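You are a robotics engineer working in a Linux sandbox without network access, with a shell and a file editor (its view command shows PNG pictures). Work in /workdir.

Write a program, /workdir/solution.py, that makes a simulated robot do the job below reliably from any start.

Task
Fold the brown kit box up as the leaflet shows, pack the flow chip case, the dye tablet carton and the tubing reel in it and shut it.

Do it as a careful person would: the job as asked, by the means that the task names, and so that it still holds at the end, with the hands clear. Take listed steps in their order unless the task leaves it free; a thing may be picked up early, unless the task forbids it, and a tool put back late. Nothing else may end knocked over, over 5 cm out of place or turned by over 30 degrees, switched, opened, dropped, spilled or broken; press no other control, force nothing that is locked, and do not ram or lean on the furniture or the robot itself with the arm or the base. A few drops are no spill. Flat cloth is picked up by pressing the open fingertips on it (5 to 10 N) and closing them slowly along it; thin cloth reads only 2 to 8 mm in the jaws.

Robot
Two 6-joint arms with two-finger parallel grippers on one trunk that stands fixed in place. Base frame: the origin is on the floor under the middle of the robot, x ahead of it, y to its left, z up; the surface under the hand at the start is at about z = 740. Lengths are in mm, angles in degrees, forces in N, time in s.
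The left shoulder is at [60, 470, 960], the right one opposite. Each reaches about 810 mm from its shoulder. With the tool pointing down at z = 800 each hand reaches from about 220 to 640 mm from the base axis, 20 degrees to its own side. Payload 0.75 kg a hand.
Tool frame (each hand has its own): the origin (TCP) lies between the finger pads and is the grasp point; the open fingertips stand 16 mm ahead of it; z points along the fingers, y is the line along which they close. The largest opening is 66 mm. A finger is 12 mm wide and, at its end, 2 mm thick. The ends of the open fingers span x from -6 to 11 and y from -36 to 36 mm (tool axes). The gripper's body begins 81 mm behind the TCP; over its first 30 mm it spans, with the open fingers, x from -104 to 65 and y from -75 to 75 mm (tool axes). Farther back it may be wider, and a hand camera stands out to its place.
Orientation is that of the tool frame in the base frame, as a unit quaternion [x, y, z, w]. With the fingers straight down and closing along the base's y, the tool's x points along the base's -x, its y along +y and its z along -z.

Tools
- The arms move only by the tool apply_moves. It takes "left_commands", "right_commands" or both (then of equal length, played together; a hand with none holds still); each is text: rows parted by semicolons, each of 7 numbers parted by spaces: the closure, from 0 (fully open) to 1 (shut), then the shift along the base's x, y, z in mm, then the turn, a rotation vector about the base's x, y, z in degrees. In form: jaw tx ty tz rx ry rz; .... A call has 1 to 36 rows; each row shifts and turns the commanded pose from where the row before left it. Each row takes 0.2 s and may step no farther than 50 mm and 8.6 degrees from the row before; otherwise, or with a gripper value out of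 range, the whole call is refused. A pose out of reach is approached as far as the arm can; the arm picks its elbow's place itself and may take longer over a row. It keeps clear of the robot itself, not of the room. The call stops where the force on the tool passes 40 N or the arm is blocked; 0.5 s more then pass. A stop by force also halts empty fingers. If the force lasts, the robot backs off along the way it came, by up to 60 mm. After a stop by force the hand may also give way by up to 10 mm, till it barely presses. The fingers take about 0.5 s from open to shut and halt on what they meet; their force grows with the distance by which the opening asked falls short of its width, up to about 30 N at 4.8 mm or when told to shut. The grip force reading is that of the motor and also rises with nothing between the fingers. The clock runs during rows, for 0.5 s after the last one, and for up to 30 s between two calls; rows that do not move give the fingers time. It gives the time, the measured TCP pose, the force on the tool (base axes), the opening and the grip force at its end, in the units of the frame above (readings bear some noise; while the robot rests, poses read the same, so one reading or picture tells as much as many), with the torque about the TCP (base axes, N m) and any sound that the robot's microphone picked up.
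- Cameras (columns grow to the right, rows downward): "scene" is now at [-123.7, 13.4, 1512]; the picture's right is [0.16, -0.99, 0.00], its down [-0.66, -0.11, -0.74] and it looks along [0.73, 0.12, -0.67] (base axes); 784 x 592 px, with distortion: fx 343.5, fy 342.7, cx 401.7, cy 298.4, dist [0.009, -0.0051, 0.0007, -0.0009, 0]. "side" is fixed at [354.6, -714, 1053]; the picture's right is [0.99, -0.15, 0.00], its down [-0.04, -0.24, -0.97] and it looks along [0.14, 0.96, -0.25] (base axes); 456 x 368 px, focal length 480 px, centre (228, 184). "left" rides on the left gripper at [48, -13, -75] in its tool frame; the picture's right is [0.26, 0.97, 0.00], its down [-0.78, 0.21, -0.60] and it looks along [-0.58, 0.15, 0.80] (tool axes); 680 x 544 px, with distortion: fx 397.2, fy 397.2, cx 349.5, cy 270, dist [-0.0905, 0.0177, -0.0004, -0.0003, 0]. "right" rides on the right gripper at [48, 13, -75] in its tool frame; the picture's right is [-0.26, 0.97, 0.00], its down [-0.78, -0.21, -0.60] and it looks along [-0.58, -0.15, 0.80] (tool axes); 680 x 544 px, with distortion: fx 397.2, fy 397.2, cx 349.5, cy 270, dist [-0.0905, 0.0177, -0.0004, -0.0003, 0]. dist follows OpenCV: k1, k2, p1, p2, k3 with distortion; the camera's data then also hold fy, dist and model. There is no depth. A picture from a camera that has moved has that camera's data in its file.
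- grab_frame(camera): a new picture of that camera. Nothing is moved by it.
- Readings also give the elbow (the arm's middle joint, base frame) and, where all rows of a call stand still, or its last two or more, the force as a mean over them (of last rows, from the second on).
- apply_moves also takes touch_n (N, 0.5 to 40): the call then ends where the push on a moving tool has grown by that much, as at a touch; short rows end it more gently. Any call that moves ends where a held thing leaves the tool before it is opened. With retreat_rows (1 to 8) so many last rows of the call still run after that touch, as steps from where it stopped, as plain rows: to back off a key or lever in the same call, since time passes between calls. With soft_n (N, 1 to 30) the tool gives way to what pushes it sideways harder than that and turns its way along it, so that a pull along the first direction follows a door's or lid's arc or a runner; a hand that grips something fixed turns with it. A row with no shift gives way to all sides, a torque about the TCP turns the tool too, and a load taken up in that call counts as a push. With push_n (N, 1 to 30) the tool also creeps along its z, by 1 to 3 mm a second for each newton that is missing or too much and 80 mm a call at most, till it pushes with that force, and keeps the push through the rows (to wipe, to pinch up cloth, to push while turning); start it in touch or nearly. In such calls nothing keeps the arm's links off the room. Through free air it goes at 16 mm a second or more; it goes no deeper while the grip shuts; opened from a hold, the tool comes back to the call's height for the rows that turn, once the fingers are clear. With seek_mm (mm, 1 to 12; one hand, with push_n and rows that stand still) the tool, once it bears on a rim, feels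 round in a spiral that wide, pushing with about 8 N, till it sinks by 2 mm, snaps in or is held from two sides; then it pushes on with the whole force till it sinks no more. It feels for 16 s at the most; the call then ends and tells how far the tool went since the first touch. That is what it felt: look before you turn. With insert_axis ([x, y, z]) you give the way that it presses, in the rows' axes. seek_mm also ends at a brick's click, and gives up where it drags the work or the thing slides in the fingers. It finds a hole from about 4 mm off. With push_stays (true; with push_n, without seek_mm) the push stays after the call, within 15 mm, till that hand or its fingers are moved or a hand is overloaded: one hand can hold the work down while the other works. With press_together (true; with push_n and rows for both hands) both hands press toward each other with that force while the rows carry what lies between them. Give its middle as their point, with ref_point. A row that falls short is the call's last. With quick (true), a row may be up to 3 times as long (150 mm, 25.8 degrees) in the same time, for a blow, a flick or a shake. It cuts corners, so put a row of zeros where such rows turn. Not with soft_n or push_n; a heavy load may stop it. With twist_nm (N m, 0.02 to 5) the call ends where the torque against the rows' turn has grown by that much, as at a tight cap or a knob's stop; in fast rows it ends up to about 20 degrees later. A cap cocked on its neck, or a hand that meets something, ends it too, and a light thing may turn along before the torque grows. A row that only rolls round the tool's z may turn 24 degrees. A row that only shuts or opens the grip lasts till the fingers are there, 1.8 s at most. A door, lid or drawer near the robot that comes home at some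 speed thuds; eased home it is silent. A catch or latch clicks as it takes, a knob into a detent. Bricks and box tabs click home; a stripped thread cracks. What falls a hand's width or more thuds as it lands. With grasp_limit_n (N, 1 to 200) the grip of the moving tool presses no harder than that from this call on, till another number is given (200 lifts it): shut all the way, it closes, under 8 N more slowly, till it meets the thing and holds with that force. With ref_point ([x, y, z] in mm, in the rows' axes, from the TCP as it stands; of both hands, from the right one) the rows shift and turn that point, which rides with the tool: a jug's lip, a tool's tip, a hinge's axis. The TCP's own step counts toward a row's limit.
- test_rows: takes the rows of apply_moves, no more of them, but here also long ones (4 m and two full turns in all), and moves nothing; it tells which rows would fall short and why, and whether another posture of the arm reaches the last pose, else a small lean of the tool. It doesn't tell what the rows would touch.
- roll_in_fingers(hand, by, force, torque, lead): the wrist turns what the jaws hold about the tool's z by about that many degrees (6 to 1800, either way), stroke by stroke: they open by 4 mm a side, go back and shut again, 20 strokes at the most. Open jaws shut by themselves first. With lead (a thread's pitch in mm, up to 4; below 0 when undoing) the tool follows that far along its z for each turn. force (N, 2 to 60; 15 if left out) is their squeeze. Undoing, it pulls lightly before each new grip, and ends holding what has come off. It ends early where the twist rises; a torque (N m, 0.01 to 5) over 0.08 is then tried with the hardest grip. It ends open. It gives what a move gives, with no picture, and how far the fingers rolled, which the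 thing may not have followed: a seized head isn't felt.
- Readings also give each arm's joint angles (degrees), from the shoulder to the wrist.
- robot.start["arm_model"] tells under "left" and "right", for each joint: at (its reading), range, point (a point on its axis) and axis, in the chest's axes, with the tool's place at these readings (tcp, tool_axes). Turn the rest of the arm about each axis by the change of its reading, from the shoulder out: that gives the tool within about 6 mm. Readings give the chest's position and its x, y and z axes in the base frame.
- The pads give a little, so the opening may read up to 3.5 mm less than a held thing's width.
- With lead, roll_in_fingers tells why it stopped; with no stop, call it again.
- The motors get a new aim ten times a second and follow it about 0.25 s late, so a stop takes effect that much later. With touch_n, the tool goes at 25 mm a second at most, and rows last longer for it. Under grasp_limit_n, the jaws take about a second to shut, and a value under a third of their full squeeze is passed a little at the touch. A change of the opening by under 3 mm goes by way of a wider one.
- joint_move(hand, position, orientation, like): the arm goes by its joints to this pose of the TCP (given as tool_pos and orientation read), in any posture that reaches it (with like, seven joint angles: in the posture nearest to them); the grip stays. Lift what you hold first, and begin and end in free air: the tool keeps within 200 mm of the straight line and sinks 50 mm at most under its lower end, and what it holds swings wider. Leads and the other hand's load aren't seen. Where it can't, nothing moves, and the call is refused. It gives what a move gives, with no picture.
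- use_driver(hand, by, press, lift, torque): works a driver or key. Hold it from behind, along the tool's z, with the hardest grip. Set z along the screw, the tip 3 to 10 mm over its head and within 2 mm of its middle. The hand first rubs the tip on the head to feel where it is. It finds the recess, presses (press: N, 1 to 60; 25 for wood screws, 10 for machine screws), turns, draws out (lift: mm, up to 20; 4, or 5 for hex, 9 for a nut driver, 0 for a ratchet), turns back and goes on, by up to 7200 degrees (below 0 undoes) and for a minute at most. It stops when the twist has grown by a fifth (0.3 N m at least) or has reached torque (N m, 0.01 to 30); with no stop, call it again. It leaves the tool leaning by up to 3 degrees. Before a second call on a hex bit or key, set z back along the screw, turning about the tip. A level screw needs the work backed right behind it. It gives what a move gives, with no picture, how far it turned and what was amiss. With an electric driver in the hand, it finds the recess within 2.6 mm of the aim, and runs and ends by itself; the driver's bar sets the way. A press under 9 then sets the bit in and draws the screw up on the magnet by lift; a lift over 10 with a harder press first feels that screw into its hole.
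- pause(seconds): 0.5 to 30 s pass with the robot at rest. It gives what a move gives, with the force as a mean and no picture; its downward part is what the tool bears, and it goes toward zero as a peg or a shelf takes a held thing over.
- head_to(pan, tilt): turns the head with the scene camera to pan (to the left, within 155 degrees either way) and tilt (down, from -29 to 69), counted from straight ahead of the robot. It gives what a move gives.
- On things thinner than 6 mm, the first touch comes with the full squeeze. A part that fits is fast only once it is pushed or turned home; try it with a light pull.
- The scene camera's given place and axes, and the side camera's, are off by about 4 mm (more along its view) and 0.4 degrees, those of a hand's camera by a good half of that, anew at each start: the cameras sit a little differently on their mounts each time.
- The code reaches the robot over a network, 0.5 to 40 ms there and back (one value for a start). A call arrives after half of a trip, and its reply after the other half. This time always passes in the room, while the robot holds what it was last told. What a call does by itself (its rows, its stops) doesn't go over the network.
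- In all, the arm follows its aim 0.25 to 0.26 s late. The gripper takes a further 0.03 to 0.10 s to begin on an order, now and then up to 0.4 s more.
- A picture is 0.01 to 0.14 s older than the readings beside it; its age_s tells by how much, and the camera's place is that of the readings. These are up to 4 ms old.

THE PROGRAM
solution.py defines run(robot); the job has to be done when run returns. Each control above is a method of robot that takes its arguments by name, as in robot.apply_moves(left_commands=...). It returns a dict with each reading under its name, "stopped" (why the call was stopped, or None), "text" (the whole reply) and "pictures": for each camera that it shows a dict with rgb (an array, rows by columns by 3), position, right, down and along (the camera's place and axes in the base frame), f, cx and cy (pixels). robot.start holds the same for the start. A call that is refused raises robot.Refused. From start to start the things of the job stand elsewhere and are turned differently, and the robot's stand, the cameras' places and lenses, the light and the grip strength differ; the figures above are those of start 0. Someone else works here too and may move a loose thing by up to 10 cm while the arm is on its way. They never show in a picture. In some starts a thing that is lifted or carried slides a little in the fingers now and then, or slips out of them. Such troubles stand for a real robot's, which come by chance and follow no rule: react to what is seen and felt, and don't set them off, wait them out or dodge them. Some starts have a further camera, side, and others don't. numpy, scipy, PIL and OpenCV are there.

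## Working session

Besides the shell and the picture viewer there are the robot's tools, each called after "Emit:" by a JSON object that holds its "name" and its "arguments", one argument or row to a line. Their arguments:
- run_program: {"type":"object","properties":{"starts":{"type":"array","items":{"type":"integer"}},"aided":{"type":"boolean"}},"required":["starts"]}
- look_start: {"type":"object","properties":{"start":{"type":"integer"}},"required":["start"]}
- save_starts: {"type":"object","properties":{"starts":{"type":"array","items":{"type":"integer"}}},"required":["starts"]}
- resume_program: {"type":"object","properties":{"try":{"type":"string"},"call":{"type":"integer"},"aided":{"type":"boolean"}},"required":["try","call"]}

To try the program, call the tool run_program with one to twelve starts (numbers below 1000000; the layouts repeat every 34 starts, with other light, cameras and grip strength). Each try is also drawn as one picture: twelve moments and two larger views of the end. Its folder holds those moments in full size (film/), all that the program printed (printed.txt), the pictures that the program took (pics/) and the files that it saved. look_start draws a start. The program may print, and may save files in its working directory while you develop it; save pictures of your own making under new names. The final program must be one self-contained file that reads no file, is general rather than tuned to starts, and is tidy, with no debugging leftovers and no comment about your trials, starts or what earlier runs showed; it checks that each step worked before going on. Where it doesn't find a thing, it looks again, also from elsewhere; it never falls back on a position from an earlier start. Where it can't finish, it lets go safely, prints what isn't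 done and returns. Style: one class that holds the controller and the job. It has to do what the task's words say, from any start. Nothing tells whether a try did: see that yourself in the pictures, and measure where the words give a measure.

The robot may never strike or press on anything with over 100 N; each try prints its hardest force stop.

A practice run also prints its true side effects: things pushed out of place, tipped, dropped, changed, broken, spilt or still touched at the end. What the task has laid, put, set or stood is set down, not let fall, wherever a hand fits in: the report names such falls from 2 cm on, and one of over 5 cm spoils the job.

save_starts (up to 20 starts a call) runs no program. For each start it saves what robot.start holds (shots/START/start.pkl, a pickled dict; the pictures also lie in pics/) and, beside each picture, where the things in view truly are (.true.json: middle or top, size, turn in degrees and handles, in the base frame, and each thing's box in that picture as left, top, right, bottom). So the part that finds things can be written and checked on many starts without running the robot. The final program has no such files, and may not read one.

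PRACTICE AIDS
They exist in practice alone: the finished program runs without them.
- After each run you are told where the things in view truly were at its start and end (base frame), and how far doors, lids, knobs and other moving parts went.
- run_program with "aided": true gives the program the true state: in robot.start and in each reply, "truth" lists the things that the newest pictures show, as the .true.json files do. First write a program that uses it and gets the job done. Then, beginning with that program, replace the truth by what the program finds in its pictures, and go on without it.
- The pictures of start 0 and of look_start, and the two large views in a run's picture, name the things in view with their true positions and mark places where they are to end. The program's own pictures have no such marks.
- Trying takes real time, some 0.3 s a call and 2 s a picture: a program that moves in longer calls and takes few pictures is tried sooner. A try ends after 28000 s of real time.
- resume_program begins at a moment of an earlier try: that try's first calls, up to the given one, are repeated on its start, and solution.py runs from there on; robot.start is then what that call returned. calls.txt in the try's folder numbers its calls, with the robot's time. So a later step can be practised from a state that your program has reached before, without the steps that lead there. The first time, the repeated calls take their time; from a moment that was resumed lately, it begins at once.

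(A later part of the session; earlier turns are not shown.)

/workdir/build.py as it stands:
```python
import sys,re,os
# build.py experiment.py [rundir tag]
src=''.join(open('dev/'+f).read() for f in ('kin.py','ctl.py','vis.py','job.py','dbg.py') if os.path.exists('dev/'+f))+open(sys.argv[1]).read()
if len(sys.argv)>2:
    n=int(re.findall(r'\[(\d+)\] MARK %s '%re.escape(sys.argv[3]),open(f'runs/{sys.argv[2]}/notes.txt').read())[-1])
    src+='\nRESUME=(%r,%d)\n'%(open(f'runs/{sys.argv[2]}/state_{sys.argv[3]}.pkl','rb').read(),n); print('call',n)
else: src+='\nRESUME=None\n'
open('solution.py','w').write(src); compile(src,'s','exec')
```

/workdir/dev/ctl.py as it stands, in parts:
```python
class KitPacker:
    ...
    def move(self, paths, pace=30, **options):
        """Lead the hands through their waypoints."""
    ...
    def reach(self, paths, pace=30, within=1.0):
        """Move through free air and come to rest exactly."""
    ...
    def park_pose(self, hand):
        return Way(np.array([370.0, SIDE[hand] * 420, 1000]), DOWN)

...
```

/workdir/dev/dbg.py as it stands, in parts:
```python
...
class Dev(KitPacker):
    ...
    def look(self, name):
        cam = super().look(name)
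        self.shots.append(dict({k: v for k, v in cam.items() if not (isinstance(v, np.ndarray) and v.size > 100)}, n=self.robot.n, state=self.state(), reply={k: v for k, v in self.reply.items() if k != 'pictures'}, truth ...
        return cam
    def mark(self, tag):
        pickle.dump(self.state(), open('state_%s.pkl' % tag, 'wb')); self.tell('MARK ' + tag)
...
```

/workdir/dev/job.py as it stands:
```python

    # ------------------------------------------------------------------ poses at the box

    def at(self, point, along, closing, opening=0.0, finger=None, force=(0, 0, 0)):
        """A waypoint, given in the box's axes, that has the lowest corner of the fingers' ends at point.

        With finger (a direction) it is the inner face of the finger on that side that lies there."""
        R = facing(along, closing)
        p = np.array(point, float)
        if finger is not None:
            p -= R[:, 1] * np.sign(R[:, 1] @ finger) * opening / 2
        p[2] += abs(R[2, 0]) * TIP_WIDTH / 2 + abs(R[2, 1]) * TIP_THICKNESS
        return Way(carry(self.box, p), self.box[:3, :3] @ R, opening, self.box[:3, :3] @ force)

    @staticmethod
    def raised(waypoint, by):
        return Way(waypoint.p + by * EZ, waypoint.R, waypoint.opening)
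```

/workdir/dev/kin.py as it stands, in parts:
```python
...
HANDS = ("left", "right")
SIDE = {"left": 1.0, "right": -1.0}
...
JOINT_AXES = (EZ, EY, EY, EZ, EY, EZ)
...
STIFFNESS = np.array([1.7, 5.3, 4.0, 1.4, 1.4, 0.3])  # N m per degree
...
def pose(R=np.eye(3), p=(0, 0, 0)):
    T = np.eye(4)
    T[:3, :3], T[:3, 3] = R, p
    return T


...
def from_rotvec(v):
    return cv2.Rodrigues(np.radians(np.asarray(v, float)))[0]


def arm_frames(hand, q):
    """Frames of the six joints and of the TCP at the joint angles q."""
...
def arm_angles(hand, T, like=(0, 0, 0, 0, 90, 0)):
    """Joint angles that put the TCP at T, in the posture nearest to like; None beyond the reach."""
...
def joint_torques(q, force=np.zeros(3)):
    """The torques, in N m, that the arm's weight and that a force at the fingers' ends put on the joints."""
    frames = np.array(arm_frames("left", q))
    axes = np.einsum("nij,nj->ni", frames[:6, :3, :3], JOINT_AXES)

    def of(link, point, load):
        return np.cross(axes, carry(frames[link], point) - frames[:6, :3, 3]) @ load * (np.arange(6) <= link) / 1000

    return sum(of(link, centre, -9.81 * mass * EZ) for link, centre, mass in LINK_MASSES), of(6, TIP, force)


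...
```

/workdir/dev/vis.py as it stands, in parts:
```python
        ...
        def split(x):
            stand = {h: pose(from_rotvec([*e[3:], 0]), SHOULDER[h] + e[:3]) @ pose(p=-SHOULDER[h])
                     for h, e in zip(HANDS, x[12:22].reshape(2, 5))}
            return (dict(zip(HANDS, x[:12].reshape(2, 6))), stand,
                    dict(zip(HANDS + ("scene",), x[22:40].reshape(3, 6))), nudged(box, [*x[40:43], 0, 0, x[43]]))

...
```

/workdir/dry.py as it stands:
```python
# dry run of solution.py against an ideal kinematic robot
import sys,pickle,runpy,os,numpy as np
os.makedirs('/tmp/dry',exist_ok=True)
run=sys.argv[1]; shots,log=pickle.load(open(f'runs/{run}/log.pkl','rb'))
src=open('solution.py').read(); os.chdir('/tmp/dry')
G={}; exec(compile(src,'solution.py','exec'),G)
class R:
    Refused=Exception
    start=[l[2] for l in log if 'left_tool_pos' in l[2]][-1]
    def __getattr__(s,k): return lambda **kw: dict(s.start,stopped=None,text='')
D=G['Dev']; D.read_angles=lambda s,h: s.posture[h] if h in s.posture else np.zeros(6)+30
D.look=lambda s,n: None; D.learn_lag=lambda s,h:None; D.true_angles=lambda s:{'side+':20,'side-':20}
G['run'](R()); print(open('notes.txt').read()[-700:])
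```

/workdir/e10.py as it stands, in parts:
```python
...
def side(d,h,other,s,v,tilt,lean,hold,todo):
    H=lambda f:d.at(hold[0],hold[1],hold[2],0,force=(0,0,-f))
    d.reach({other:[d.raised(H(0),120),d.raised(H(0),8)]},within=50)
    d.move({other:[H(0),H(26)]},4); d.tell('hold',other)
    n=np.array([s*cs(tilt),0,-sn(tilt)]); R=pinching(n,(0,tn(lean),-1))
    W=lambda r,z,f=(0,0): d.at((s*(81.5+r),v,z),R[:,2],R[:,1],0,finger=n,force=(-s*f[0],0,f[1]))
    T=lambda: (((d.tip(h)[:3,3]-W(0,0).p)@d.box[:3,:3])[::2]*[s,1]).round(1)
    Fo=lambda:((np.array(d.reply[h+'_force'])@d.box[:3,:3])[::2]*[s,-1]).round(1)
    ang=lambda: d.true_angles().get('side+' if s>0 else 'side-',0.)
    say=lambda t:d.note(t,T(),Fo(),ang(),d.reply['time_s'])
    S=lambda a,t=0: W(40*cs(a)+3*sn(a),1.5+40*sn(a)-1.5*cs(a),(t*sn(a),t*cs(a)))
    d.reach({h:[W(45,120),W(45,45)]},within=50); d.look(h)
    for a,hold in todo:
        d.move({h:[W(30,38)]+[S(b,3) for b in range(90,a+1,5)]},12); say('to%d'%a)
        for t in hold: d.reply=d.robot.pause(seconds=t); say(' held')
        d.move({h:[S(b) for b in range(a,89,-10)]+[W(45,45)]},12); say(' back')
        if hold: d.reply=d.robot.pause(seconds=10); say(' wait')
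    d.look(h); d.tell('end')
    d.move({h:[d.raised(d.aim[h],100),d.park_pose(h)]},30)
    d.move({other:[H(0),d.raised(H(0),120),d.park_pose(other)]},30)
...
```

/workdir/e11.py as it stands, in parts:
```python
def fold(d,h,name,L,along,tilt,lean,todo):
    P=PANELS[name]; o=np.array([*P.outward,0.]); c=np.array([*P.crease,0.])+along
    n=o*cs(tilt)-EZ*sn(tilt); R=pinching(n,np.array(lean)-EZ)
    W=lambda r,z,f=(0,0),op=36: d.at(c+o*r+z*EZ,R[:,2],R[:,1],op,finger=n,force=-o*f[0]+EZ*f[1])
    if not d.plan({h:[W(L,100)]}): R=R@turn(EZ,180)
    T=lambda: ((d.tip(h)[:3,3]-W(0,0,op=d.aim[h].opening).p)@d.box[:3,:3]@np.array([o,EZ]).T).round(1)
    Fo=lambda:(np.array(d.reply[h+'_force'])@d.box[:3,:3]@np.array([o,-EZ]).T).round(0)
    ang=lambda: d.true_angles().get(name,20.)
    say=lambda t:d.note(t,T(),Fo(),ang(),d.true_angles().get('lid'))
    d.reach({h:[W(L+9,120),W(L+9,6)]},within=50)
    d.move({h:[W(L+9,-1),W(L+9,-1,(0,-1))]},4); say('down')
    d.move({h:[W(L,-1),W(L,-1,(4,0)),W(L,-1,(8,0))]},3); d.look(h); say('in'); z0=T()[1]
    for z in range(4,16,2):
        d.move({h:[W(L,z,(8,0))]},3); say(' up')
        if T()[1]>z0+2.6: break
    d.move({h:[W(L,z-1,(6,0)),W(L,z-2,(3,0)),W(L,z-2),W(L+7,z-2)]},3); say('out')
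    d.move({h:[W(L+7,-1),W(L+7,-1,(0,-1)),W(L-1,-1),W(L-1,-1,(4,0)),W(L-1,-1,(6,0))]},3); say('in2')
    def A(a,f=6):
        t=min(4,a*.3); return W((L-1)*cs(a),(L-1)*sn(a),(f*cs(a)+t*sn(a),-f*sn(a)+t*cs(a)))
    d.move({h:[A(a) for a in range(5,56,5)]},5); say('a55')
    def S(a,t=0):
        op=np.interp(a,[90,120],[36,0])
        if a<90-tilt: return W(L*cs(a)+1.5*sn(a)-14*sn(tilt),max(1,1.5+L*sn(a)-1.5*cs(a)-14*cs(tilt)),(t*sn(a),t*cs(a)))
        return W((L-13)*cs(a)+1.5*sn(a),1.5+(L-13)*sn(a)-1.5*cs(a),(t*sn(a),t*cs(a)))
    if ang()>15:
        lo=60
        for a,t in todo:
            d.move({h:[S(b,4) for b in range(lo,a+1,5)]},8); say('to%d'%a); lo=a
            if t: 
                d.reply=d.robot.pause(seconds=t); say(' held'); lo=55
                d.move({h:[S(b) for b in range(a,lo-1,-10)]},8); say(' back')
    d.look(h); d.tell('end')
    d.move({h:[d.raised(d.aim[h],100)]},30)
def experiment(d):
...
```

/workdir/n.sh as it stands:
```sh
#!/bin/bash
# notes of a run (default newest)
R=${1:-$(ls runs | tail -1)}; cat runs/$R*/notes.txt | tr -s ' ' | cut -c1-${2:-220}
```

Emit:
{"name": "resume_program", "arguments": {
  "try": "010_start2",
  "call": 42,
  "aided": true
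}}

```text
start 2: the program ran to its end; ended at 146 s after 14 calls; force stops 0; side effects: none; picture: runs/019_start2/film.png
truly, at the start (base frame, mm): brown kit box middle [409.0, 7.0, 741.0], turned -174.0 degrees; flow chip case middle [539.0, 295.0, 749.0], turned 75.0 degrees; brown kit box inside top [409.0, 6.0, 743.0], turned -174.0 degrees; dye tablet carton middle [351.0, 259.0, 749.0], turned 76.0 degrees; tubing reel middle [324.0, -370.0, 749.0], turned -8.0 degrees; brown kit box right back ear middle [312.0, -105.0, 741.0], turned to 0.0 degrees (shut 90.0, open 0.0); brown kit box right lid wing middle [333.0, -204.0, 741.0], turned to 0.0 degrees (shut 90.0, open 0.0); brown kit box back wall middle [419.0, -95.0, 741.0], turned to -0.0 degrees (shut 90.0, open 0.0); brown kit box lid middle [429.0, -191.0, 741.0], turned to 0.0 degrees (shut 90.0, open 0.0); brown kit box right side middle [302.0, -4.0, 741.0], turned to -0.0 degrees (shut 90.0, open 0.0); brown kit box inner wall middle [393.0, 166.0, 741.0], turned to -0.0 degrees (shut 90.0, open 0.0); brown kit box lid flap middle [438.0, -283.0, 741.0], turned to 0.0 degrees (shut 90.0, open 0.0); brown kit box wall top middle [395.0, 138.0, 741.0], turned to -0.0 degrees (shut 90.0, open 0.0); brown kit box left back ear middle [525.0, -83.0, 741.0], turned to 0.0 degrees (shut 90.0, open 0.0); brown kit box left lid wing middle [525.0, -185.0, 741.0], turned to 0.0 degrees (shut 90.0, open 0.0); brown kit box front wall middle [398.0, 109.0, 741.0], turned to -0.0 degrees (shut 90.0, open 0.0)
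truly, at the end (base frame, mm): brown kit box middle [408.0, 6.0, 742.0], turned -174.0 degrees; flow chip case middle [539.0, 295.0, 749.0], turned 75.0 degrees; brown kit box inside top [408.0, 4.0, 743.0], turned -174.0 degrees; dye tablet carton middle [351.0, 259.0, 749.0], turned 76.0 degrees; tubing reel middle [324.0, -370.0, 749.0], turned -8.0 degrees; brown kit box back wall middle [419.0, -96.0, 742.0], turned to -0.0 degrees (shut 90.0, open 0.0); brown kit box lid middle [430.0, -192.0, 741.0], turned to 0.0 degrees (shut 90.0, open 0.0); brown kit box right back ear middle [313.0, -107.0, 742.0], turned to 0.0 degrees (shut 90.0, open 0.0); brown kit box right lid wing middle [335.0, -206.0, 742.0], turned to 1.4 degrees (shut 90.0, open 0.0); brown kit box left back ear middle [526.0, -83.0, 742.0], turned to -0.0 degrees (shut 90.0, open 0.0); brown kit box left lid wing middle [526.0, -185.0, 742.0], turned to 0.2 degrees (shut 90.0, open 0.0); brown kit box lid flap middle [440.0, -284.0, 741.0], turned to 0.0 degrees (shut 90.0, open 0.0); brown kit box right side middle [302.0, -6.0, 742.0], turned to 0.0 degrees (shut 90.0, open 0.0); brown kit box left side middle [515.0, 18.0, 742.0], turned to 0.0 degrees (shut 90.0, open 0.0); brown kit box front wall middle [397.0, 108.0, 742.0], turned to 0.0 degrees (shut 90.0, open 0.0); brown kit box right front ear middle [290.0, 96.0, 742.0], turned to 0.0 degrees (shut 90.0, open 0.0)
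truly, parts that move: brown kit box right back ear turns from 90 (shut) to 0 (open) degrees: 0 at the start, 0 to 0 on the way, 0 at the end; brown kit box right lid wing turns from 90 (shut) to 0 (open) degrees: 0 at the start, 0 to 4.9 on the way, 1.4 at the end; brown kit box back wall turns from 90 (shut) to 0 (open) degrees: -0 at the start, -0.1 to -0 on the way, -0 at the end; brown kit box lid turns from 90 (shut) to 0 (open) degrees: 0 at the start, 0 to 0.1 on the way, 0 at the end; brown kit box right side turns from 90 (shut) to 0 (open) degrees: -0 at the start, -0 to -0 on the way, 0 at the end; brown kit box inner wall turns from 90 (shut) to 0 (open) degrees: -0 at the start, -0 to -0 on the way, -0 at the end; brown kit box lid flap turns from 90 (shut) to 0 (open) degrees: 0 at the start, 0 to 0 on the way, 0 at the end; brown kit box wall top turns from 90 (shut) to 0 (open) degrees: -0 at the start, -0 to -0 on the way, -0 at the end
EXCEPTION
```

```bash
cd /workdir; ./n.sh
```

```text
[44] hold box 409 7 742 y-174 t0 | tip [ 8.5 145.3 6.9] err [-1.5 0.3 0.8] F [-2.4 4.1 23. ]
[46] down [51.3 0.6] [ 2. -10.] 0.20 0.10
[48] in [42.8 1. ] [ 2. -0.] 0.10 0.00
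[49] up [40.4 1.8] [5. 2.] 1.70 0.10
[50] up [40.4 4.3] [4. 3.] 4.90 0.10
[51] out [49. 3.7] [-1. 2.] 1.60 0.10
[52] in2 [47.5 0.4] [ 17. -20.] 1.60 0.10
[53] a55 [17.5 36.3] [1. 1.] 1.40 0.10
[54] end box 408 7 742 y-174 t0 wing+=1.4
[56] Traceback (most recent call last): / File "solution.py", line 569, in run / File "solution.py", line 621, in experiment / File "solution.py", line 311, in move / oached as far as the arm can: row 8 (row 8: the arm w
```

```bash
cd /workdir && cat > lib.py <<'E'
import pickle,glob,sys
exec(open('/workdir/dev/kin.py').read())
np.set_printoptions(precision=2,suppress=True,linewidth=200)
def scatter(panels,out,cols=3,size=(420,320)):
    W,H=size; im=np.full((H*((len(panels)+cols-1)//cols),W*cols,3),255,np.uint8)
    for i,(title,series) in enumerate(panels):
        v=im[H*(i//cols):H*(i//cols+1),W*(i%cols):W*(i%cols+1)]
        P=np.vstack(series); lo,hi=P.min(0),P.max(0); hi=np.maximum(hi,lo+1e-6)
        f=lambda p:tuple(((np.array(p)-lo)/(hi-lo)*[W-30,-(H-40)]+[15,H-15]).astype(int).tolist())
        cv2.line(v,f((lo[0],0)),f((hi[0],0)),(200,200,200)); cv2.line(v,f((0,lo[1])),f((0,hi[1])),(200,200,200))
        for s,c in zip(series,[(255,0,0),(0,0,255),(0,150,0),(0,0,0),(200,0,200),(0,170,220)]*5):
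            for p in s: cv2.circle(v,f(p),2,c,-1)
        cv2.putText(v,'%s x %.2f..%.2f y %.2f..%.2f'%(title,lo[0],hi[0],lo[1],hi[1]),(5,14),0,.42,(0,0,0))
    cv2.imwrite(out,im)
def jac(hand,q):
    F=np.array(arm_frames(hand,q)); ax=np.einsum("nij,nj->ni",F[:6,:3,:3],JOINT_AXES)
    return np.hstack([np.cross(ax,F[6,:3,3]-F[:6,:3,3])/1000,ax])
E
cat > a1.py <<'E'
from lib import *
D={h:[] for h in HANDS}
for run in ('011','013','014','015','016','019'):
    cmd=pickle.load(open('runs/010_start2/state_cal.pkl','rb'))['command']
    for k,kw,r in pickle.load(open(f'runs/{run}_start2/log.pkl','rb'))[1]:
        if k!='apply_moves': continue
        if r['stopped'] or 'out of reach' in r['text']: break
        for h in HANDS:
            if h+'_commands' not in kw: continue
            for row in kw[h+'_commands'].split(';'):
                row=np.array(row.split(),float); b=cmd[h]; cmd[h]=pose(from_rotvec(row[4:])@b[:3,:3],b[:3,3]+row[1:4])
            s=-SIDE[h]; told=np.delete(r[h+'_joint angles'],2)*[s,1,1,s,1,s]
            q=arm_angles(h,pose(Rotation.from_quat(r[h+'_orientation']).as_matrix(),r[h+'_tool_pos']),told); qc=arm_angles(h,cmd[h],told)
            tau=-jac(h,q)@np.r_[r[h+'_force'],r[h+'_wrist_torque']]
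            D[h].append([q,qc-q,tau,joint_torques(q)[0]])
D={h:np.array(v) for h,v in D.items()}; pickle.dump(D,open('/tmp/D.pkl','wb'))
scatter([('j%d'%(j+1),[D[h][:,1:3,j] for h in HANDS]) for j in range(6)],'/tmp/m.png')
for h in HANDS:
  for j in range(6):
    A=np.c_[D[h][:,2,j],D[h][:,3,j],np.ones(len(D[h]))]; c=np.linalg.lstsq(A,D[h][:,1,j],rcond=None)[0]; print(h,j+1,c,np.std(A@c-D[h][:,1,j]).round(3))
E
python3 a1.py
```

```text
left 1 [ 0.71  0.   -0.06] 0.317
left 2 [ 0.3  -0.13 -0.49] 0.657
left 3 [ 0.25 -0.33  0.48] 0.352
left 4 [ 0.93 -1.43  0.17] 0.353
left 5 [ 0.43 -0.39  0.07] 0.277
left 6 [3.62 0.   0.  ] 0.485
right 1 [ 0.74  0.   -0.07] 0.334
right 2 [ 0.34 -0.1  -0.61] 0.57
right 3 [ 0.27 -0.51  0.63] 0.323
right 4 [ 0.8   1.45 -0.16] 0.545
right 5 [ 0.46 -0.13  0.21] 0.329
right 6 [-0.81  0.   -0.04] 0.603
```

View /tmp/m.png

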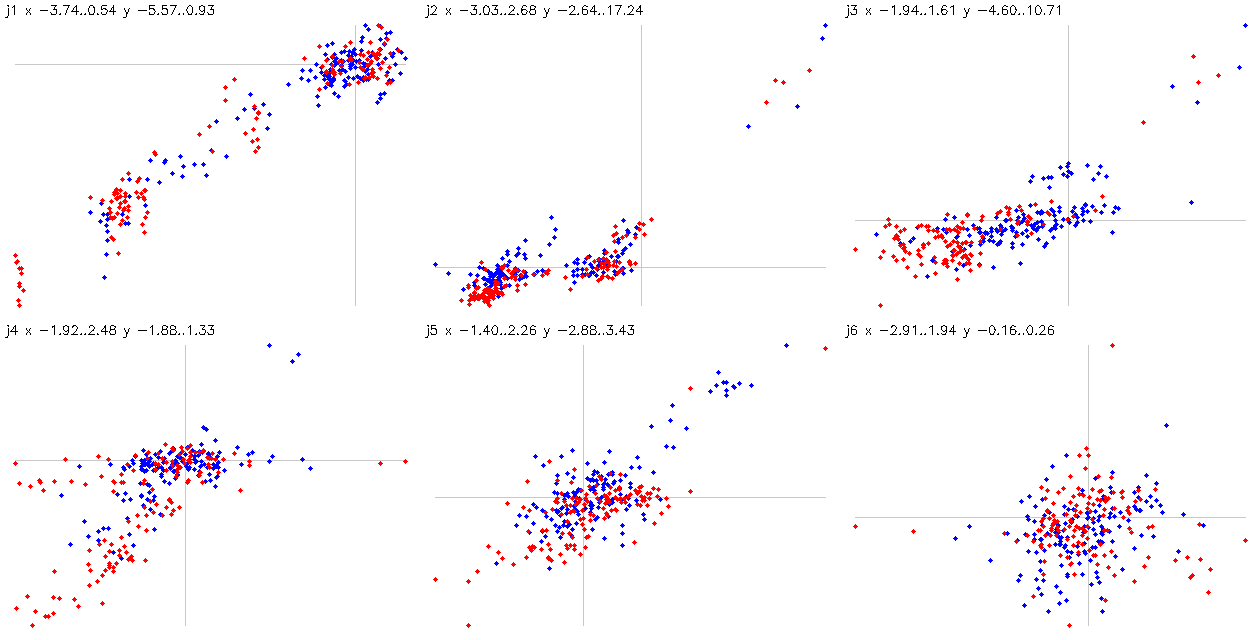

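```bash
cd /workdir && python3 - <<'E'
s=open('e11.py').read()
s=s.replace("""    def A(a,f=6):""","""    for z in range(0,12):
        d.move({h:[W(L-1,z,(7,0))]},3); say(' up')
        if T()[1]>z0+1: break
    def A(a,f=7):""").replace("for a in range(5,56,5)","for a in range(10,56,5)").replace("d.move({h:[d.raised(d.aim[h],100)]},30)","d.move({h:[d.raised(d.aim[h],100),d.park_pose(h)]},30)")
open('e11.py','w').write(s)
import pickle
print(pickle.load(open('runs/019_start2/log.pkl','rb'))[1][-1][2]['text'][-500:])
E
python3 build.py e11.py 010_start2 cal
```

```text
)
right_tool_pos: [350.1, -234.7, 892.3]
right_orientation: [0.725, -0.678, 0.116, -0.044]
right_force: [0.5, -0.2, -1.3]
right_wrist_torque: [0.05, -0.03, -0.02]
right_opening: 36.1
right_finger_force: 0.0
right_joint angles: [46.1, 8.0, 0.0, 114.9, -16.7, 53.0, -38.1]
right_elbow: [129.9, -397.1, 1248.9]
left joints allow a turn about the tool's z of: [190.0, -160.0]
chest position: [-0.1, -0.0, 960.1]
chest axes: [[1.0, 0.0, 0.0], [0.0, 1.0, 0.0], [0.0, 0.0, 1.0]]
head pan, tilt: [-0.1, 55.1]
call 42
```

Emit:
{"name": "resume_program", "arguments": {
  "try": "010_start2",
  "call": 42,
  "aided": true
}}

```text
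start 2: the program ran to its end; ended at 155 s after 16 calls; force stops 0; side effects: none; picture: runs/020_start2/film.png
truly, at the start (base frame, mm): brown kit box middle [409.0, 7.0, 741.0], turned -174.0 degrees; flow chip case middle [539.0, 295.0, 749.0], turned 75.0 degrees; brown kit box inside top [409.0, 6.0, 743.0], turned -174.0 degrees; dye tablet carton middle [351.0, 259.0, 749.0], turned 76.0 degrees; tubing reel middle [324.0, -370.0, 749.0], turned -8.0 degrees; brown kit box right back ear middle [312.0, -105.0, 741.0], turned to 0.0 degrees (shut 90.0, open 0.0); brown kit box right lid wing middle [333.0, -204.0, 741.0], turned to 0.0 degrees (shut 90.0, open 0.0); brown kit box back wall middle [419.0, -95.0, 741.0], turned to -0.0 degrees (shut 90.0, open 0.0); brown kit box lid middle [429.0, -191.0, 741.0], turned to 0.0 degrees (shut 90.0, open 0.0); brown kit box right side middle [302.0, -4.0, 741.0], turned to -0.0 degrees (shut 90.0, open 0.0); brown kit box inner wall middle [393.0, 166.0, 741.0], turned to -0.0 degrees (shut 90.0, open 0.0); brown kit box lid flap middle [438.0, -283.0, 741.0], turned to 0.0 degrees (shut 90.0, open 0.0); brown kit box wall top middle [395.0, 138.0, 741.0], turned to -0.0 degrees (shut 90.0, open 0.0); brown kit box left back ear middle [525.0, -83.0, 741.0], turned to 0.0 degrees (shut 90.0, open 0.0); brown kit box left lid wing middle [525.0, -185.0, 741.0], turned to 0.0 degrees (shut 90.0, open 0.0); brown kit box front wall middle [398.0, 109.0, 741.0], turned to -0.0 degrees (shut 90.0, open 0.0)
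truly, at the end (base frame, mm): brown kit box middle [407.0, 6.0, 742.0], turned -174.0 degrees; flow chip case middle [539.0, 295.0, 749.0], turned 75.0 degrees; brown kit box inside top [408.0, 4.0, 743.0], turned -174.0 degrees; dye tablet carton middle [351.0, 259.0, 749.0], turned 76.0 degrees; tubing reel middle [324.0, -370.0, 749.0], turned -8.0 degrees; brown kit box lid flap middle [440.0, -284.0, 741.0], turned to 0.0 degrees (shut 90.0, open 0.0); brown kit box right lid wing middle [334.0, -206.0, 742.0], turned to 1.4 degrees (shut 90.0, open 0.0); brown kit box lid middle [430.0, -192.0, 741.0], turned to 0.0 degrees (shut 90.0, open 0.0); brown kit box inner wall middle [389.0, 164.0, 741.0], turned to 0.0 degrees (shut 90.0, open 0.0); brown kit box left lid wing middle [526.0, -184.0, 742.0], turned to 0.2 degrees (shut 90.0, open 0.0); brown kit box wall top middle [393.0, 136.0, 741.0], turned to -0.0 degrees (shut 90.0, open 0.0); brown kit box front wall middle [396.0, 108.0, 741.0], turned to 0.0 degrees (shut 90.0, open 0.0); brown kit box right back ear middle [313.0, -107.0, 742.0], turned to 0.0 degrees (shut 90.0, open 0.0); brown kit box left front ear middle [502.0, 120.0, 742.0], turned to 0.0 degrees (shut 90.0, open 0.0); brown kit box back wall middle [419.0, -96.0, 742.0], turned to -0.0 degrees (shut 90.0, open 0.0); brown kit box right front ear middle [290.0, 96.0, 742.0], turned to 0.0 degrees (shut 90.0, open 0.0)
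truly, parts that move: brown kit box right back ear turns from 90 (shut) to 0 (open) degrees: 0 at the start, 0 to 0 on the way, 0 at the end; brown kit box right lid wing turns from 90 (shut) to 0 (open) degrees: 0 at the start, 0 to 4.9 on the way, 1.4 at the end; brown kit box back wall turns from 90 (shut) to 0 (open) degrees: -0 at the start, -0.1 to -0 on the way, -0 at the end; brown kit box lid turns from 90 (shut) to 0 (open) degrees: 0 at the start, 0 to 0.1 on the way, 0 at the end; brown kit box right side turns from 90 (shut) to 0 (open) degrees: -0 at the start, -0 to -0 on the way, 0 at the end; brown kit box inner wall turns from 90 (shut) to 0 (open) degrees: -0 at the start, -0 to -0 on the way, 0 at the end; brown kit box lid flap turns from 90 (shut) to 0 (open) degrees: 0 at the start, 0 to 0 on the way, 0 at the end; brown kit box wall top turns from 90 (shut) to 0 (open) degrees: -0 at the start, -0 to -0 on the way, -0 at the end
```

```bash
cd /workdir; ./n.sh; python3 -c "
import pickle
print([l for l in pickle.load(open('runs/019_start2/log.pkl','rb'))[1][-1][2]['text'].splitlines() if 'reach' in l])"
```

```text
[44] hold box 409 7 742 y-174 t0 | tip [ 7.4 144.9 6.8] err [-2.6 -0.1 0.7] F [-1.2 0.9 26. ]
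[46] down [52.9 0.6] [ 3. -11.] 0.30 0.10
[48] in [40.6 0.8] [ 8. -5.] 0.00 0.10
[49] up [40.4 1.9] [5. 2.] 1.90 0.10
[50] up [40.4 4.3] [5. 2.] 4.90 0.10
[51] out [48.6 3.7] [-1. 2.] 1.70 0.10
[52] in2 [48.6 0.3] [ 18. -20.] 1.60 0.10
[53] up [40.1 2.4] [6. 0.] 1.50 0.10
[54] a55 [18.6 35. ] [0. 1.] 1.60 0.10
[55] end box 407 8 742 y-174 t0 wing+=1.6
[58] MARK near box 407 6 742 y-174 t0 wing+=1.4
['left hand out of reach, approached as far as the arm can: row 8 (row 8: the arm would meet the other arm; short by 9.0 mm and 0.0 degrees)']
```

```bash
cd /workdir && cat > a2.py <<'E'
from lib import *
D=pickle.load(open('/tmp/D.pkl','rb'))
R=D['right'][-9:]
for a,b in zip(R,R[1:]): print('dq',(b[0]-a[0])[:5],'lead',b[1][:5],'tau',b[2][:5],'g',b[3][1:3])
st=pickle.load(open('runs/010_start2/state_cal.pkl','rb'))
print(st['lead']['right'])
L={h:np.array(st['lags'][h]) for h in HANDS}
P=[]
for j in (1,2,4):
    S=[]
    for h in HANDS:
        X=D[h]; dq=np.diff(X[:,0],axis=0); X=X[1:]; free=(np.abs(X[:,2,:3])<[1,1.5,1.2]).all(1)
        for sg in (1,-1):
            m=free&(sg*dq[:,j]>.3); l=L[h][sg*L[h][:,0,j]>.5]
            S.append(np.vstack([np.c_[X[m,3,j],X[m,1,j]],l[:,[1,3],j]]))
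    P.append(('lead j%d vs weight'%(j+1),S))
scatter(P,'/tmp/m.png')
E
python3 a2.py
```

```text
dq [ 0.11  0.99  0.01 -1.04 -0.82] lead [-0.07 -0.03 -0.01  0.17 -0.35] tau [ 0.12  2.69  0.09  0.09 -0.75] g [5.07 1.83]
dq [-0.88  0.68 -1.64  1.08  0.6 ] lead [-1.42 -0.33 -1.23 -0.72 -0.71] tau [-0.53 -0.25 -0.51 -0.15 -0.13] g [5.18 1.88]
dq [-0.35 -0.04 -0.17 -0.03 -0.03] lead [-1.06 -2.24 -0.96 -0.06  0.06] tau [-1.14 -1.53 -2.02 -0.53 -0.39] g [5.19 1.89]
dq [ 0.   -0.42 -0.01  0.36  0.37] lead [-1.06 -2.15 -0.95 -0.17 -0.01] tau [-1.09 -1.74 -1.96 -0.45 -0.31] g [5.18 1.91]
dq [ 0.66 -0.73  1.72 -0.71 -0.58] lead [ 0.39 -1.4  -0.19  0.27  0.16] tau [-0.41 -0.32  0.45 -0.07  0.39] g [5.06 1.86]
dq [-0.04  1.04 -1.06  0.59  0.78] lead [-1.57 -0.04 -1.71 -0.72 -1.09] tau [-2.01  3.12 -4.6  -0.88 -2.88] g [5.15 1.85]
dq [-3.28 -3.69 -4.31  4.11  5.39] lead [-0.32 -1.45 -0.78 -0.05 -0.09] tau [ 0.09 -0.55 -0.86 -0.07 -0.33] g [5.23 2.26]
dq [  0.64 -12.47  -4.68   5.86  17.25] lead [-0.05 -1.87 -0.98  0.26  0.51] tau [ 0.14 -0.23 -0.44 -0.05 -0.18] g [4.74 2.94]
[[ 0.23  0.7   0.44  0.07  0.16  0.22]
 [ 0.   -0.15 -0.2  -0.94 -0.13 -0.  ]
 [-0.02 -0.07 -0.12  0.14  0.08 -0.01]]
```

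View /tmp/m.png

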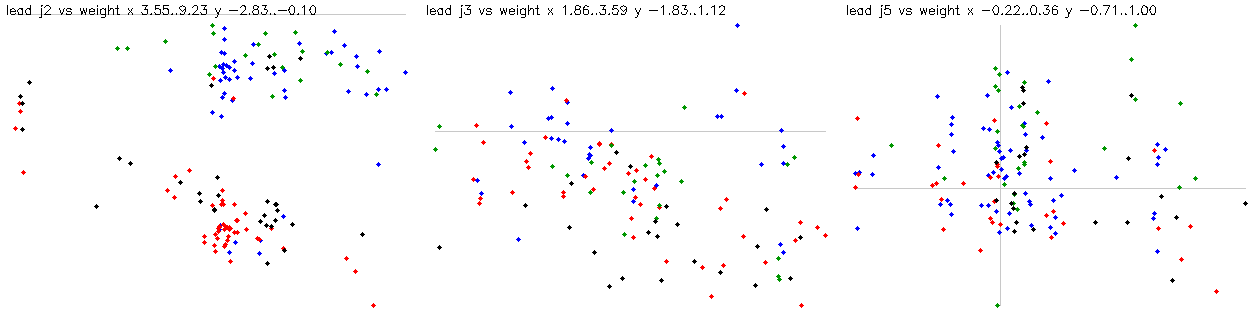

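```bash
cd /workdir; python3 - <<'E'
s=open('e11.py').read()
a=s.index("    d.reach({h:[W(L+9,120)"); b=s.index("    def A(a")
s=s[:a]+'''    d.reach({h:[W(L+6,120),W(L+6,5)]},within=50); d.look(h)
    def catch(r):
        z,f=.3,0
        for i in range(16):
            d.move({h:[W(r,z,(f,0))]*2},3); say(' c %.1f %.1f %d'%(r,z,f))
            (tr,tz),(fi,fu)=T(),Fo()
            if tz>1.2: z-=min(tz-.6,1.5)
            elif -fu>4: z+=min(-fu/8,1.5)
            elif f==9 and tr>r-.4: return tr,z
            else: r,f=tr-2,min(f+3,9)
        return tr,z
    r,z=catch(L+6); z0=T()[1]
    for z in np.arange(z+2.5,16,1.5):
        d.move({h:[W(r,z,(9,0))]},3); say(' up')
        if T()[1]>z0+2.4: break
    d.move({h:[W(r,z-1,(6,0)),W(r,z-2,(3,0)),W(r,z-2),W(r+4,z-2)]},3); say('out')
    r,z=catch(r+4); c=c+o*(r-L+1)
'''+s[b:]
s=s.replace("for a in range(10,56,5)","for a in range(5,56,5)")
open('e11.py','w').write(s)
s=open('dev/dbg.py').read()
s=s.replace("    def mark(self","""    def move(self, paths, *a, **k):
        super().move(paths, *a, **k)
        self.robot.log[-1][2]['ctl'] = {h: (self.command[h], self.way[h], self.posture[h] - self.trim[h], self.aim[h].force) for h in paths}
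    def mark(self""")
open('dev/dbg.py','w').write(s)
E
python3 build.py e11.py 010_start2 cal;  python3 dry.py 010_start2 | tail -3
```

```text
call 42
[63] end box 407 8 741 y-174 t0 side+=20.0 side-=20.0
[65] MARK near box 407 8 741 y-174 t0 side+=20.0 side-=20.0
```

Emit:
{"name": "resume_program", "arguments": {
  "try": "010_start2",
  "call": 42,
  "aided": true
}}

```text
start 2: the program ran to its end; ended at 166 s after 30 calls; force stops 0; side effects: none; picture: runs/021_start2/film.png
truly, at the start (base frame, mm): brown kit box middle [409.0, 7.0, 741.0], turned -174.0 degrees; flow chip case middle [539.0, 295.0, 749.0], turned 75.0 degrees; brown kit box inside top [409.0, 6.0, 743.0], turned -174.0 degrees; dye tablet carton middle [351.0, 259.0, 749.0], turned 76.0 degrees; tubing reel middle [324.0, -370.0, 749.0], turned -8.0 degrees; brown kit box right back ear middle [312.0, -105.0, 741.0], turned to 0.0 degrees (shut 90.0, open 0.0); brown kit box right lid wing middle [333.0, -204.0, 741.0], turned to 0.0 degrees (shut 90.0, open 0.0); brown kit box back wall middle [419.0, -95.0, 741.0], turned to -0.0 degrees (shut 90.0, open 0.0); brown kit box lid middle [429.0, -191.0, 741.0], turned to 0.0 degrees (shut 90.0, open 0.0); brown kit box right side middle [302.0, -4.0, 741.0], turned to -0.0 degrees (shut 90.0, open 0.0); brown kit box inner wall middle [393.0, 166.0, 741.0], turned to -0.0 degrees (shut 90.0, open 0.0); brown kit box lid flap middle [438.0, -283.0, 741.0], turned to 0.0 degrees (shut 90.0, open 0.0); brown kit box wall top middle [395.0, 138.0, 741.0], turned to -0.0 degrees (shut 90.0, open 0.0); brown kit box left back ear middle [525.0, -83.0, 741.0], turned to 0.0 degrees (shut 90.0, open 0.0); brown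 kit box left lid wing middle [525.0, -185.0, 741.0], turned to 0.0 degrees (shut 90.0, open 0.0); brown kit box front wall middle [398.0, 109.0, 741.0], turned to -0.0 degrees (shut 90.0, open 0.0)
truly, at the end (base frame, mm): brown kit box middle [407.0, 8.0, 742.0], turned -173.0 degrees; flow chip case middle [539.0, 295.0, 749.0], turned 75.0 degrees; brown kit box inside top [407.0, 6.0, 743.0], turned -173.0 degrees; dye tablet carton middle [351.0, 259.0, 749.0], turned 76.0 degrees; tubing reel middle [324.0, -370.0, 749.0], turned -8.0 degrees; brown kit box lid flap middle [442.0, -282.0, 741.0], turned to 0.0 degrees (shut 90.0, open 0.0); brown kit box right lid wing middle [336.0, -205.0, 742.0], turned to 0.3 degrees (shut 90.0, open 0.0); brown kit box lid middle [431.0, -190.0, 741.0], turned to 0.0 degrees (shut 90.0, open 0.0); brown kit box inner wall middle [387.0, 166.0, 742.0], turned to 0.0 degrees (shut 90.0, open 0.0); brown kit box wall top middle [391.0, 138.0, 742.0], turned to 0.0 degrees (shut 90.0, open 0.0); brown kit box left lid wing middle [527.0, -182.0, 742.0], turned to 0.2 degrees (shut 90.0, open 0.0); brown kit box front wall middle [394.0, 109.0, 741.0], turned to 0.0 degrees (shut 90.0, open 0.0); brown kit box right back ear middle [313.0, -106.0, 742.0], turned to 0.0 degrees (shut 90.0, open 0.0); brown kit box left front ear middle [501.0, 122.0, 742.0], turned to 0.0 degrees (shut 90.0, open 0.0); brown kit box back wall middle [419.0, -94.0, 742.0], turned to -0.0 degrees (shut 90.0, open 0.0); brown kit box right front ear middle [288.0, 97.0, 742.0], turned to 0.0 degrees (shut 90.0, open 0.0)
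truly, parts that move: brown kit box right back ear turns from 90 (shut) to 0 (open) degrees: 0 at the start, 0 to 0 on the way, 0 at the end; brown kit box right lid wing turns from 90 (shut) to 0 (open) degrees: 0 at the start, 0 to 5.6 on the way, 0.3 at the end; brown kit box back wall turns from 90 (shut) to 0 (open) degrees: -0 at the start, -0.1 to -0 on the way, -0 at the end; brown kit box lid turns from 90 (shut) to 0 (open) degrees: 0 at the start, 0 to 0.2 on the way, 0 at the end; brown kit box right side turns from 90 (shut) to 0 (open) degrees: -0 at the start, -0 to -0 on the way, 0 at the end; brown kit box inner wall turns from 90 (shut) to 0 (open) degrees: -0 at the start, -0 to -0 on the way, 0 at the end; brown kit box lid flap turns from 90 (shut) to 0 (open) degrees: 0 at the start, 0 to 0 on the way, 0 at the end; brown kit box wall top turns from 90 (shut) to 0 (open) degrees: -0 at the start, -0 to -0 on the way, 0 at the end
```

```bash
cd /workdir; ./n.sh
```

```text
[44] hold box 409 7 742 y-174 t0 | tip [ 7.4 144.9 6.8] err [-2.6 -0.1 0.7] F [-1.2 0.9 26. ]
[47] c 49.1 0.3 0 [49.3 0.6] [-1. -5.] 0.30 0.10
[48] c 49.1 0.9 0 [49.3 0.6] [-2. -0.] 0.30 0.10
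[49] c 47.3 0.9 3 [46.6 0.7] [ 4. -5.] 0.30 0.10
[50] c 47.3 1.6 3 [44.5 1.6] [0. 1.] 0.30 0.10
[51] c 47.3 0.6 3 [43.3 1.8] [ 2. -1.] 0.30 0.10
[52] c 47.3 -0.7 3 [42.8 1.3] [ 1. -1.] 0.30 0.10
[53] c 47.3 -1.4 3 [42.8 0.6] [ 3. -2.] 0.20 0.10
[54] c 40.8 -1.4 6 [41.7 0.7] [ 12. -11.] 0.20 0.10
[55] c 40.8 0.0 6 [41.6 0.8] [8. 2.] 0.40 0.10
[56] c 39.6 0.0 9 [39.6 0.7] [11. -6.] 0.30 0.10
[57] c 39.6 0.8 9 [39.8 0.7] [9. 0.] 0.50 0.10
[58] up [39.3 0.9] [7. 2.] 0.60 0.10
[59] up [39.6 2.9] [5. 4.] 3.20 0.10
[60] up [39.4 4.4] [5. 3.] 5.60 0.10
[61] out [42.9 4.6] [-2. 1.] 1.40 0.20
[62] c 43.8 0.3 0 [44.3 0.4] [ 0. -2.] 1.40 0.10
[63] c 42.3 0.3 3 [40.2 1.3] [ 2. -1.] 1.40 0.10
[64] c 42.3 -0.4 3 [40.2 0.6] [ 3. -2.] 0.50 0.10
[65] c 38.2 -0.4 6 [39. 0.6] [ 9. -7.] 0.50 0.10
[66] c 38.2 0.5 6 [39.3 0.8] [5. 2.] 0.90 0.10
[67] c 37.3 0.5 9 [38.4 1. ] [10. -1.] 1.10 0.10
[68] a55 [17.9 35.6] [1. 2.] 0.30 0.10
[69] end box 407 8 742 y-173 t0 wing+=0.3
[72] MARK near box 407 8 742 y-173 t0 wing+=0.3
```

```bash
cd /workdir && cat > a3.py <<'E'
from lib import *
def gather(runs):
  D=[]
  for run in runs:
    log=pickle.load(open(glob.glob(f'runs/{run}*/log.pkl')[0],'rb'))[1]
    cmd={} if any(l[0]=='joint_move' for l in log) else pickle.load(open('runs/010_start2/state_cal.pkl','rb'))['command']
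    last={}
    for k,kw,r in log:
        if k=='joint_move': cmd[kw['hand']]=pose(Rotation.from_quat(kw['orientation']).as_matrix(),kw['position'])
        if k!='apply_moves': continue
        if r['stopped'] or 'out of reach' in r['text']: break
        for h in HANDS:
            if h+'_commands' not in kw or h not in cmd: continue
            s=-SIDE[h]; told=np.delete(r[h+'_joint angles'],2)*[s,1,1,s,1,s]; tr=[cmd[h]]
            for row in kw[h+'_commands'].split(';'):
                row=np.array(row.split(),float); b=cmd[h]; cmd[h]=pose(from_rotvec(row[4:])@b[:3,:3],b[:3,3]+row[1:4]); tr.append(cmd[h])
            q=arm_angles(h,pose(Rotation.from_quat(r[h+'_orientation']).as_matrix(),r[h+'_tool_pos']),told); Q=np.array([arm_angles(h,t,told) for t in tr[-5:]])
            tau=-jac(h,q)@np.r_[r[h+'_force'],r[h+'_wrist_torque']]
            if h in last and abs(q[4])>15:
                dq=q-last[h]; dQ=np.diff(Q,axis=0); sense=np.where((np.abs(dq)>.25)&((dQ*np.sign(dq)>-.01).all(0))&((Q[-1]-Q[0])*np.sign(dq)>.15),np.sign(dq),0)
                D.append([sense,Q[-1]-q,tau,joint_torques(q)[0],np.full(6,SIDE[h])])
            last[h]=q
  return np.array(D)
if __name__=='__main__':
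  D=gather(['008','010','011','013','014','015','016','019','020','021'])
  P=[]
  for j in range(6):
    X=D[D[:,0,j]!=0][:,:,j]; s,lead,tau,w,side=X.T
    def model(x):
        load=x[0]*tau-x[1]*w+x[4]
        return load+s*(x[2]+x[3]*np.abs(load))
    f=least_squares(lambda x:model(x)-lead,[1/STIFFNESS[j],1/STIFFNESS[j],.1,.3,0],loss='soft_l1',f_scale=.1)
    print(j+1,len(X),f.x.round(3),np.median(np.abs(f.fun)).round(3))
    load=f.x[0]*tau-f.x[1]*w+f.x[4]
    P.append(('j%d'%(j+1),[np.c_[load,lead][s==k] for k in (1,-1)]))
  scatter(P,'/tmp/m.png')
E
python3 a3.py
```

```text
1 134 [ 0.15 13.86  0.05  4.18 -0.03] 0.191
2 223 [ 0.18  0.15  0.13  0.51 -0.08] 0.157
3 173 [ 0.17  0.24 -0.04  0.66  0.2 ] 0.202
4 174 [ 0.61  0.9   0.07 -0.16  0.07] 0.179
5 199 [ 0.14  0.42  0.18 -0.63  0.11] 0.21
6 231 [ 1.5  -2.77  0.27 -0.82 -0.03] 0.282
```

View /tmp/m.png

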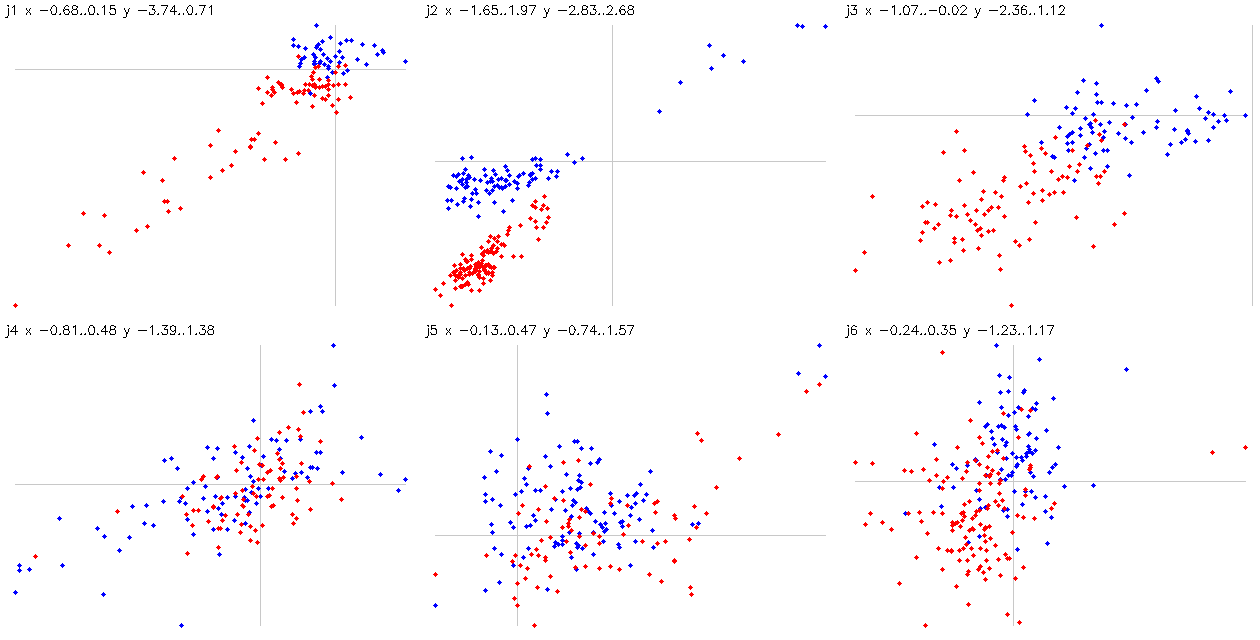

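```bash
cd /workdir && cat > a4.py <<'E'
from lib import *
log=pickle.load(open('runs/021_start2/log.pkl','rb'))[1]
h='right'; s=1; last=None
for k,kw,r in log[2:22]:
    if 'ctl' in r and h in r['ctl']:
        told=np.delete(r[h+'_joint angles'],2)
        q=arm_angles(h,pose(Rotation.from_quat(r[h+'_orientation']).as_matrix(),r[h+'_tool_pos']),told); qc=arm_angles(h,r['ctl'][h][0],told)
        print('told-q',(told-q),'lead',qc-q,'dq',(q-last) if last is not None else 0); last=q
print(r[h+'_joint angles'],r[h+'_tool_pos'],r[h+'_orientation'])
E
python3 a4.py | tr -s ' '
```

```text
told-q [-0.04 0.02 0.07 -0.18 -0.08 0.08] lead [-0.07 -0.32 0.1 -0.36 -0.33 0.22] dq 0
told-q [-0. 0.03 0.03 -0.14 0. 0.22] lead [-0.05 -0.29 -0. -0.34 -0.27 0.47] dq [-0.03 0.79 0.04 -0.64 -0.78 0.47]
told-q [ 0.02 -0.01 0.01 -0.18 -0.03 0.17] lead [-0.02 -1.45 -0.11 0.04 0.28 -0.12] dq [-0.02 -0.05 0.12 -0.16 -0.17 0.15]
told-q [ 0.09 0.1 0.01 -0.17 0.05 0.07] lead [-0.47 -0.39 -1.14 0.09 0.38 -0.41] dq [-0.37 0.09 -0.2 -0.11 -0.17 -0.1 ]
told-q [ 0.01 0.08 -0.08 -0.1 0.15 0.03] lead [-0.34 -1.61 -0.82 0.24 0.28 -0.54] dq [-0.13 0.01 -0.31 -0.07 0.2 0.04]
told-q [-0.01 0.05 0.01 -0.24 0.03 0.19] lead [-0.37 -0.37 -0.74 0.22 0.1 -0.08] dq [ 0.03 0.03 -0.09 -0.26 -0.28 0.04]
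told-q [-0.05 0.04 0.02 -0.04 -0.04 -0.13] lead [-0.41 -0.28 -0.73 0.46 0.05 -0.31] dq [ 0.04 0.11 -0.01 -0.4 -0.14 0.42]
told-q [-0.03 0.03 -0.01 0.08 0.09 -0.14] lead [-0.39 -0.26 -0.76 0.48 0.07 -0.31] dq [-0.02 0.11 0.03 -0.12 -0.13 0.11]
told-q [-0.03 -0.01 0.06 -0.14 -0.01 0.03] lead [-1.38 -0.19 -1.26 -0.22 -0.57 -0.19] dq [-0.1 0.34 -0.87 1.12 1.1 -1.77]
told-q [ 0. -0.04 0.08 0. -0.1 -0.03] lead [-1.35 -1.56 -1.1 -0.2 -0.56 -0.35] dq [-0.03 0.03 -0.12 0.16 0.19 -0.04]
told-q [-0.05 0.04 -0. 0.17 0.1 -0.24] lead [-1.59 -0.51 -1.69 0.25 -0.29 -0.92] dq [-0.24 0.01 0.08 -0.57 -0.41 0.31]
told-q [-0. 0.01 -0.04 0.04 -0.02 -0.06] lead [-1.44 -1.73 -1.5 -0.39 -0.4 -0.45] dq [-0.15 0.03 -0.17 0.73 0.23 -0.58]
told-q [ 0.06 0.06 -0.09 0.05 0.11 -0.03] lead [-1.28 -2.11 -1.24 0.02 0.09 -0.75] dq [-0.06 -0.05 0.06 -0.11 -0.13 -0.03]
told-q [ 0.02 0.11 -0.06 -0.16 0.04 0.13] lead [-1.21 -2.02 -1.2 -0.41 -0.05 -0.2 ] dq [-0.06 -0.35 -0.03 0.62 0.37 -0.76]
told-q [ 0.04 0.05 -0.05 -0.04 0.1 -0.01] lead [-1.18 -2.03 -1.18 -0.41 -0.06 -0.25] dq [-0.03 -0.24 -0.01 0.18 0.24 -0.16]
told-q [-0.04 0.04 -0.02 -0.06 -0.02 -0.09] lead [ 0.32 -1.36 -0.08 0.03 -0.1 0.05] dq [ 0.28 -0.39 0.77 -0.48 -0.18 1.18]
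told-q [ 0.04 -0.03 0.02 -0.19 0.01 0.05] lead [ 0.09 -0.24 -0.21 -0.11 -0.08 -0.23] dq [ 0.22 0.67 0.07 -0.37 -0.63 0.87]
told-q [ 0.07 0.05 -0.05 -0.12 0.08 0.05] lead [-0.46 -0.34 -0.85 -0.08 0.13 -0.1 ] dq [-0.33 0.12 -0.53 0.03 -0.07 -0.81]
told-q [ 0. 0.08 -0.06 0.06 0.08 -0.17] lead [-0.53 -0.39 -0.76 -0.14 -0.32 0.15] dq [ 0.07 0.17 -0.09 -0.18 0.1 0.22]
[48.1, 24.6, 0.0, 123.3, -27.0, 29.5, -23.6] [331.5, -234.3, 760.3] [0.731, -0.671, 0.112, -0.048]
```

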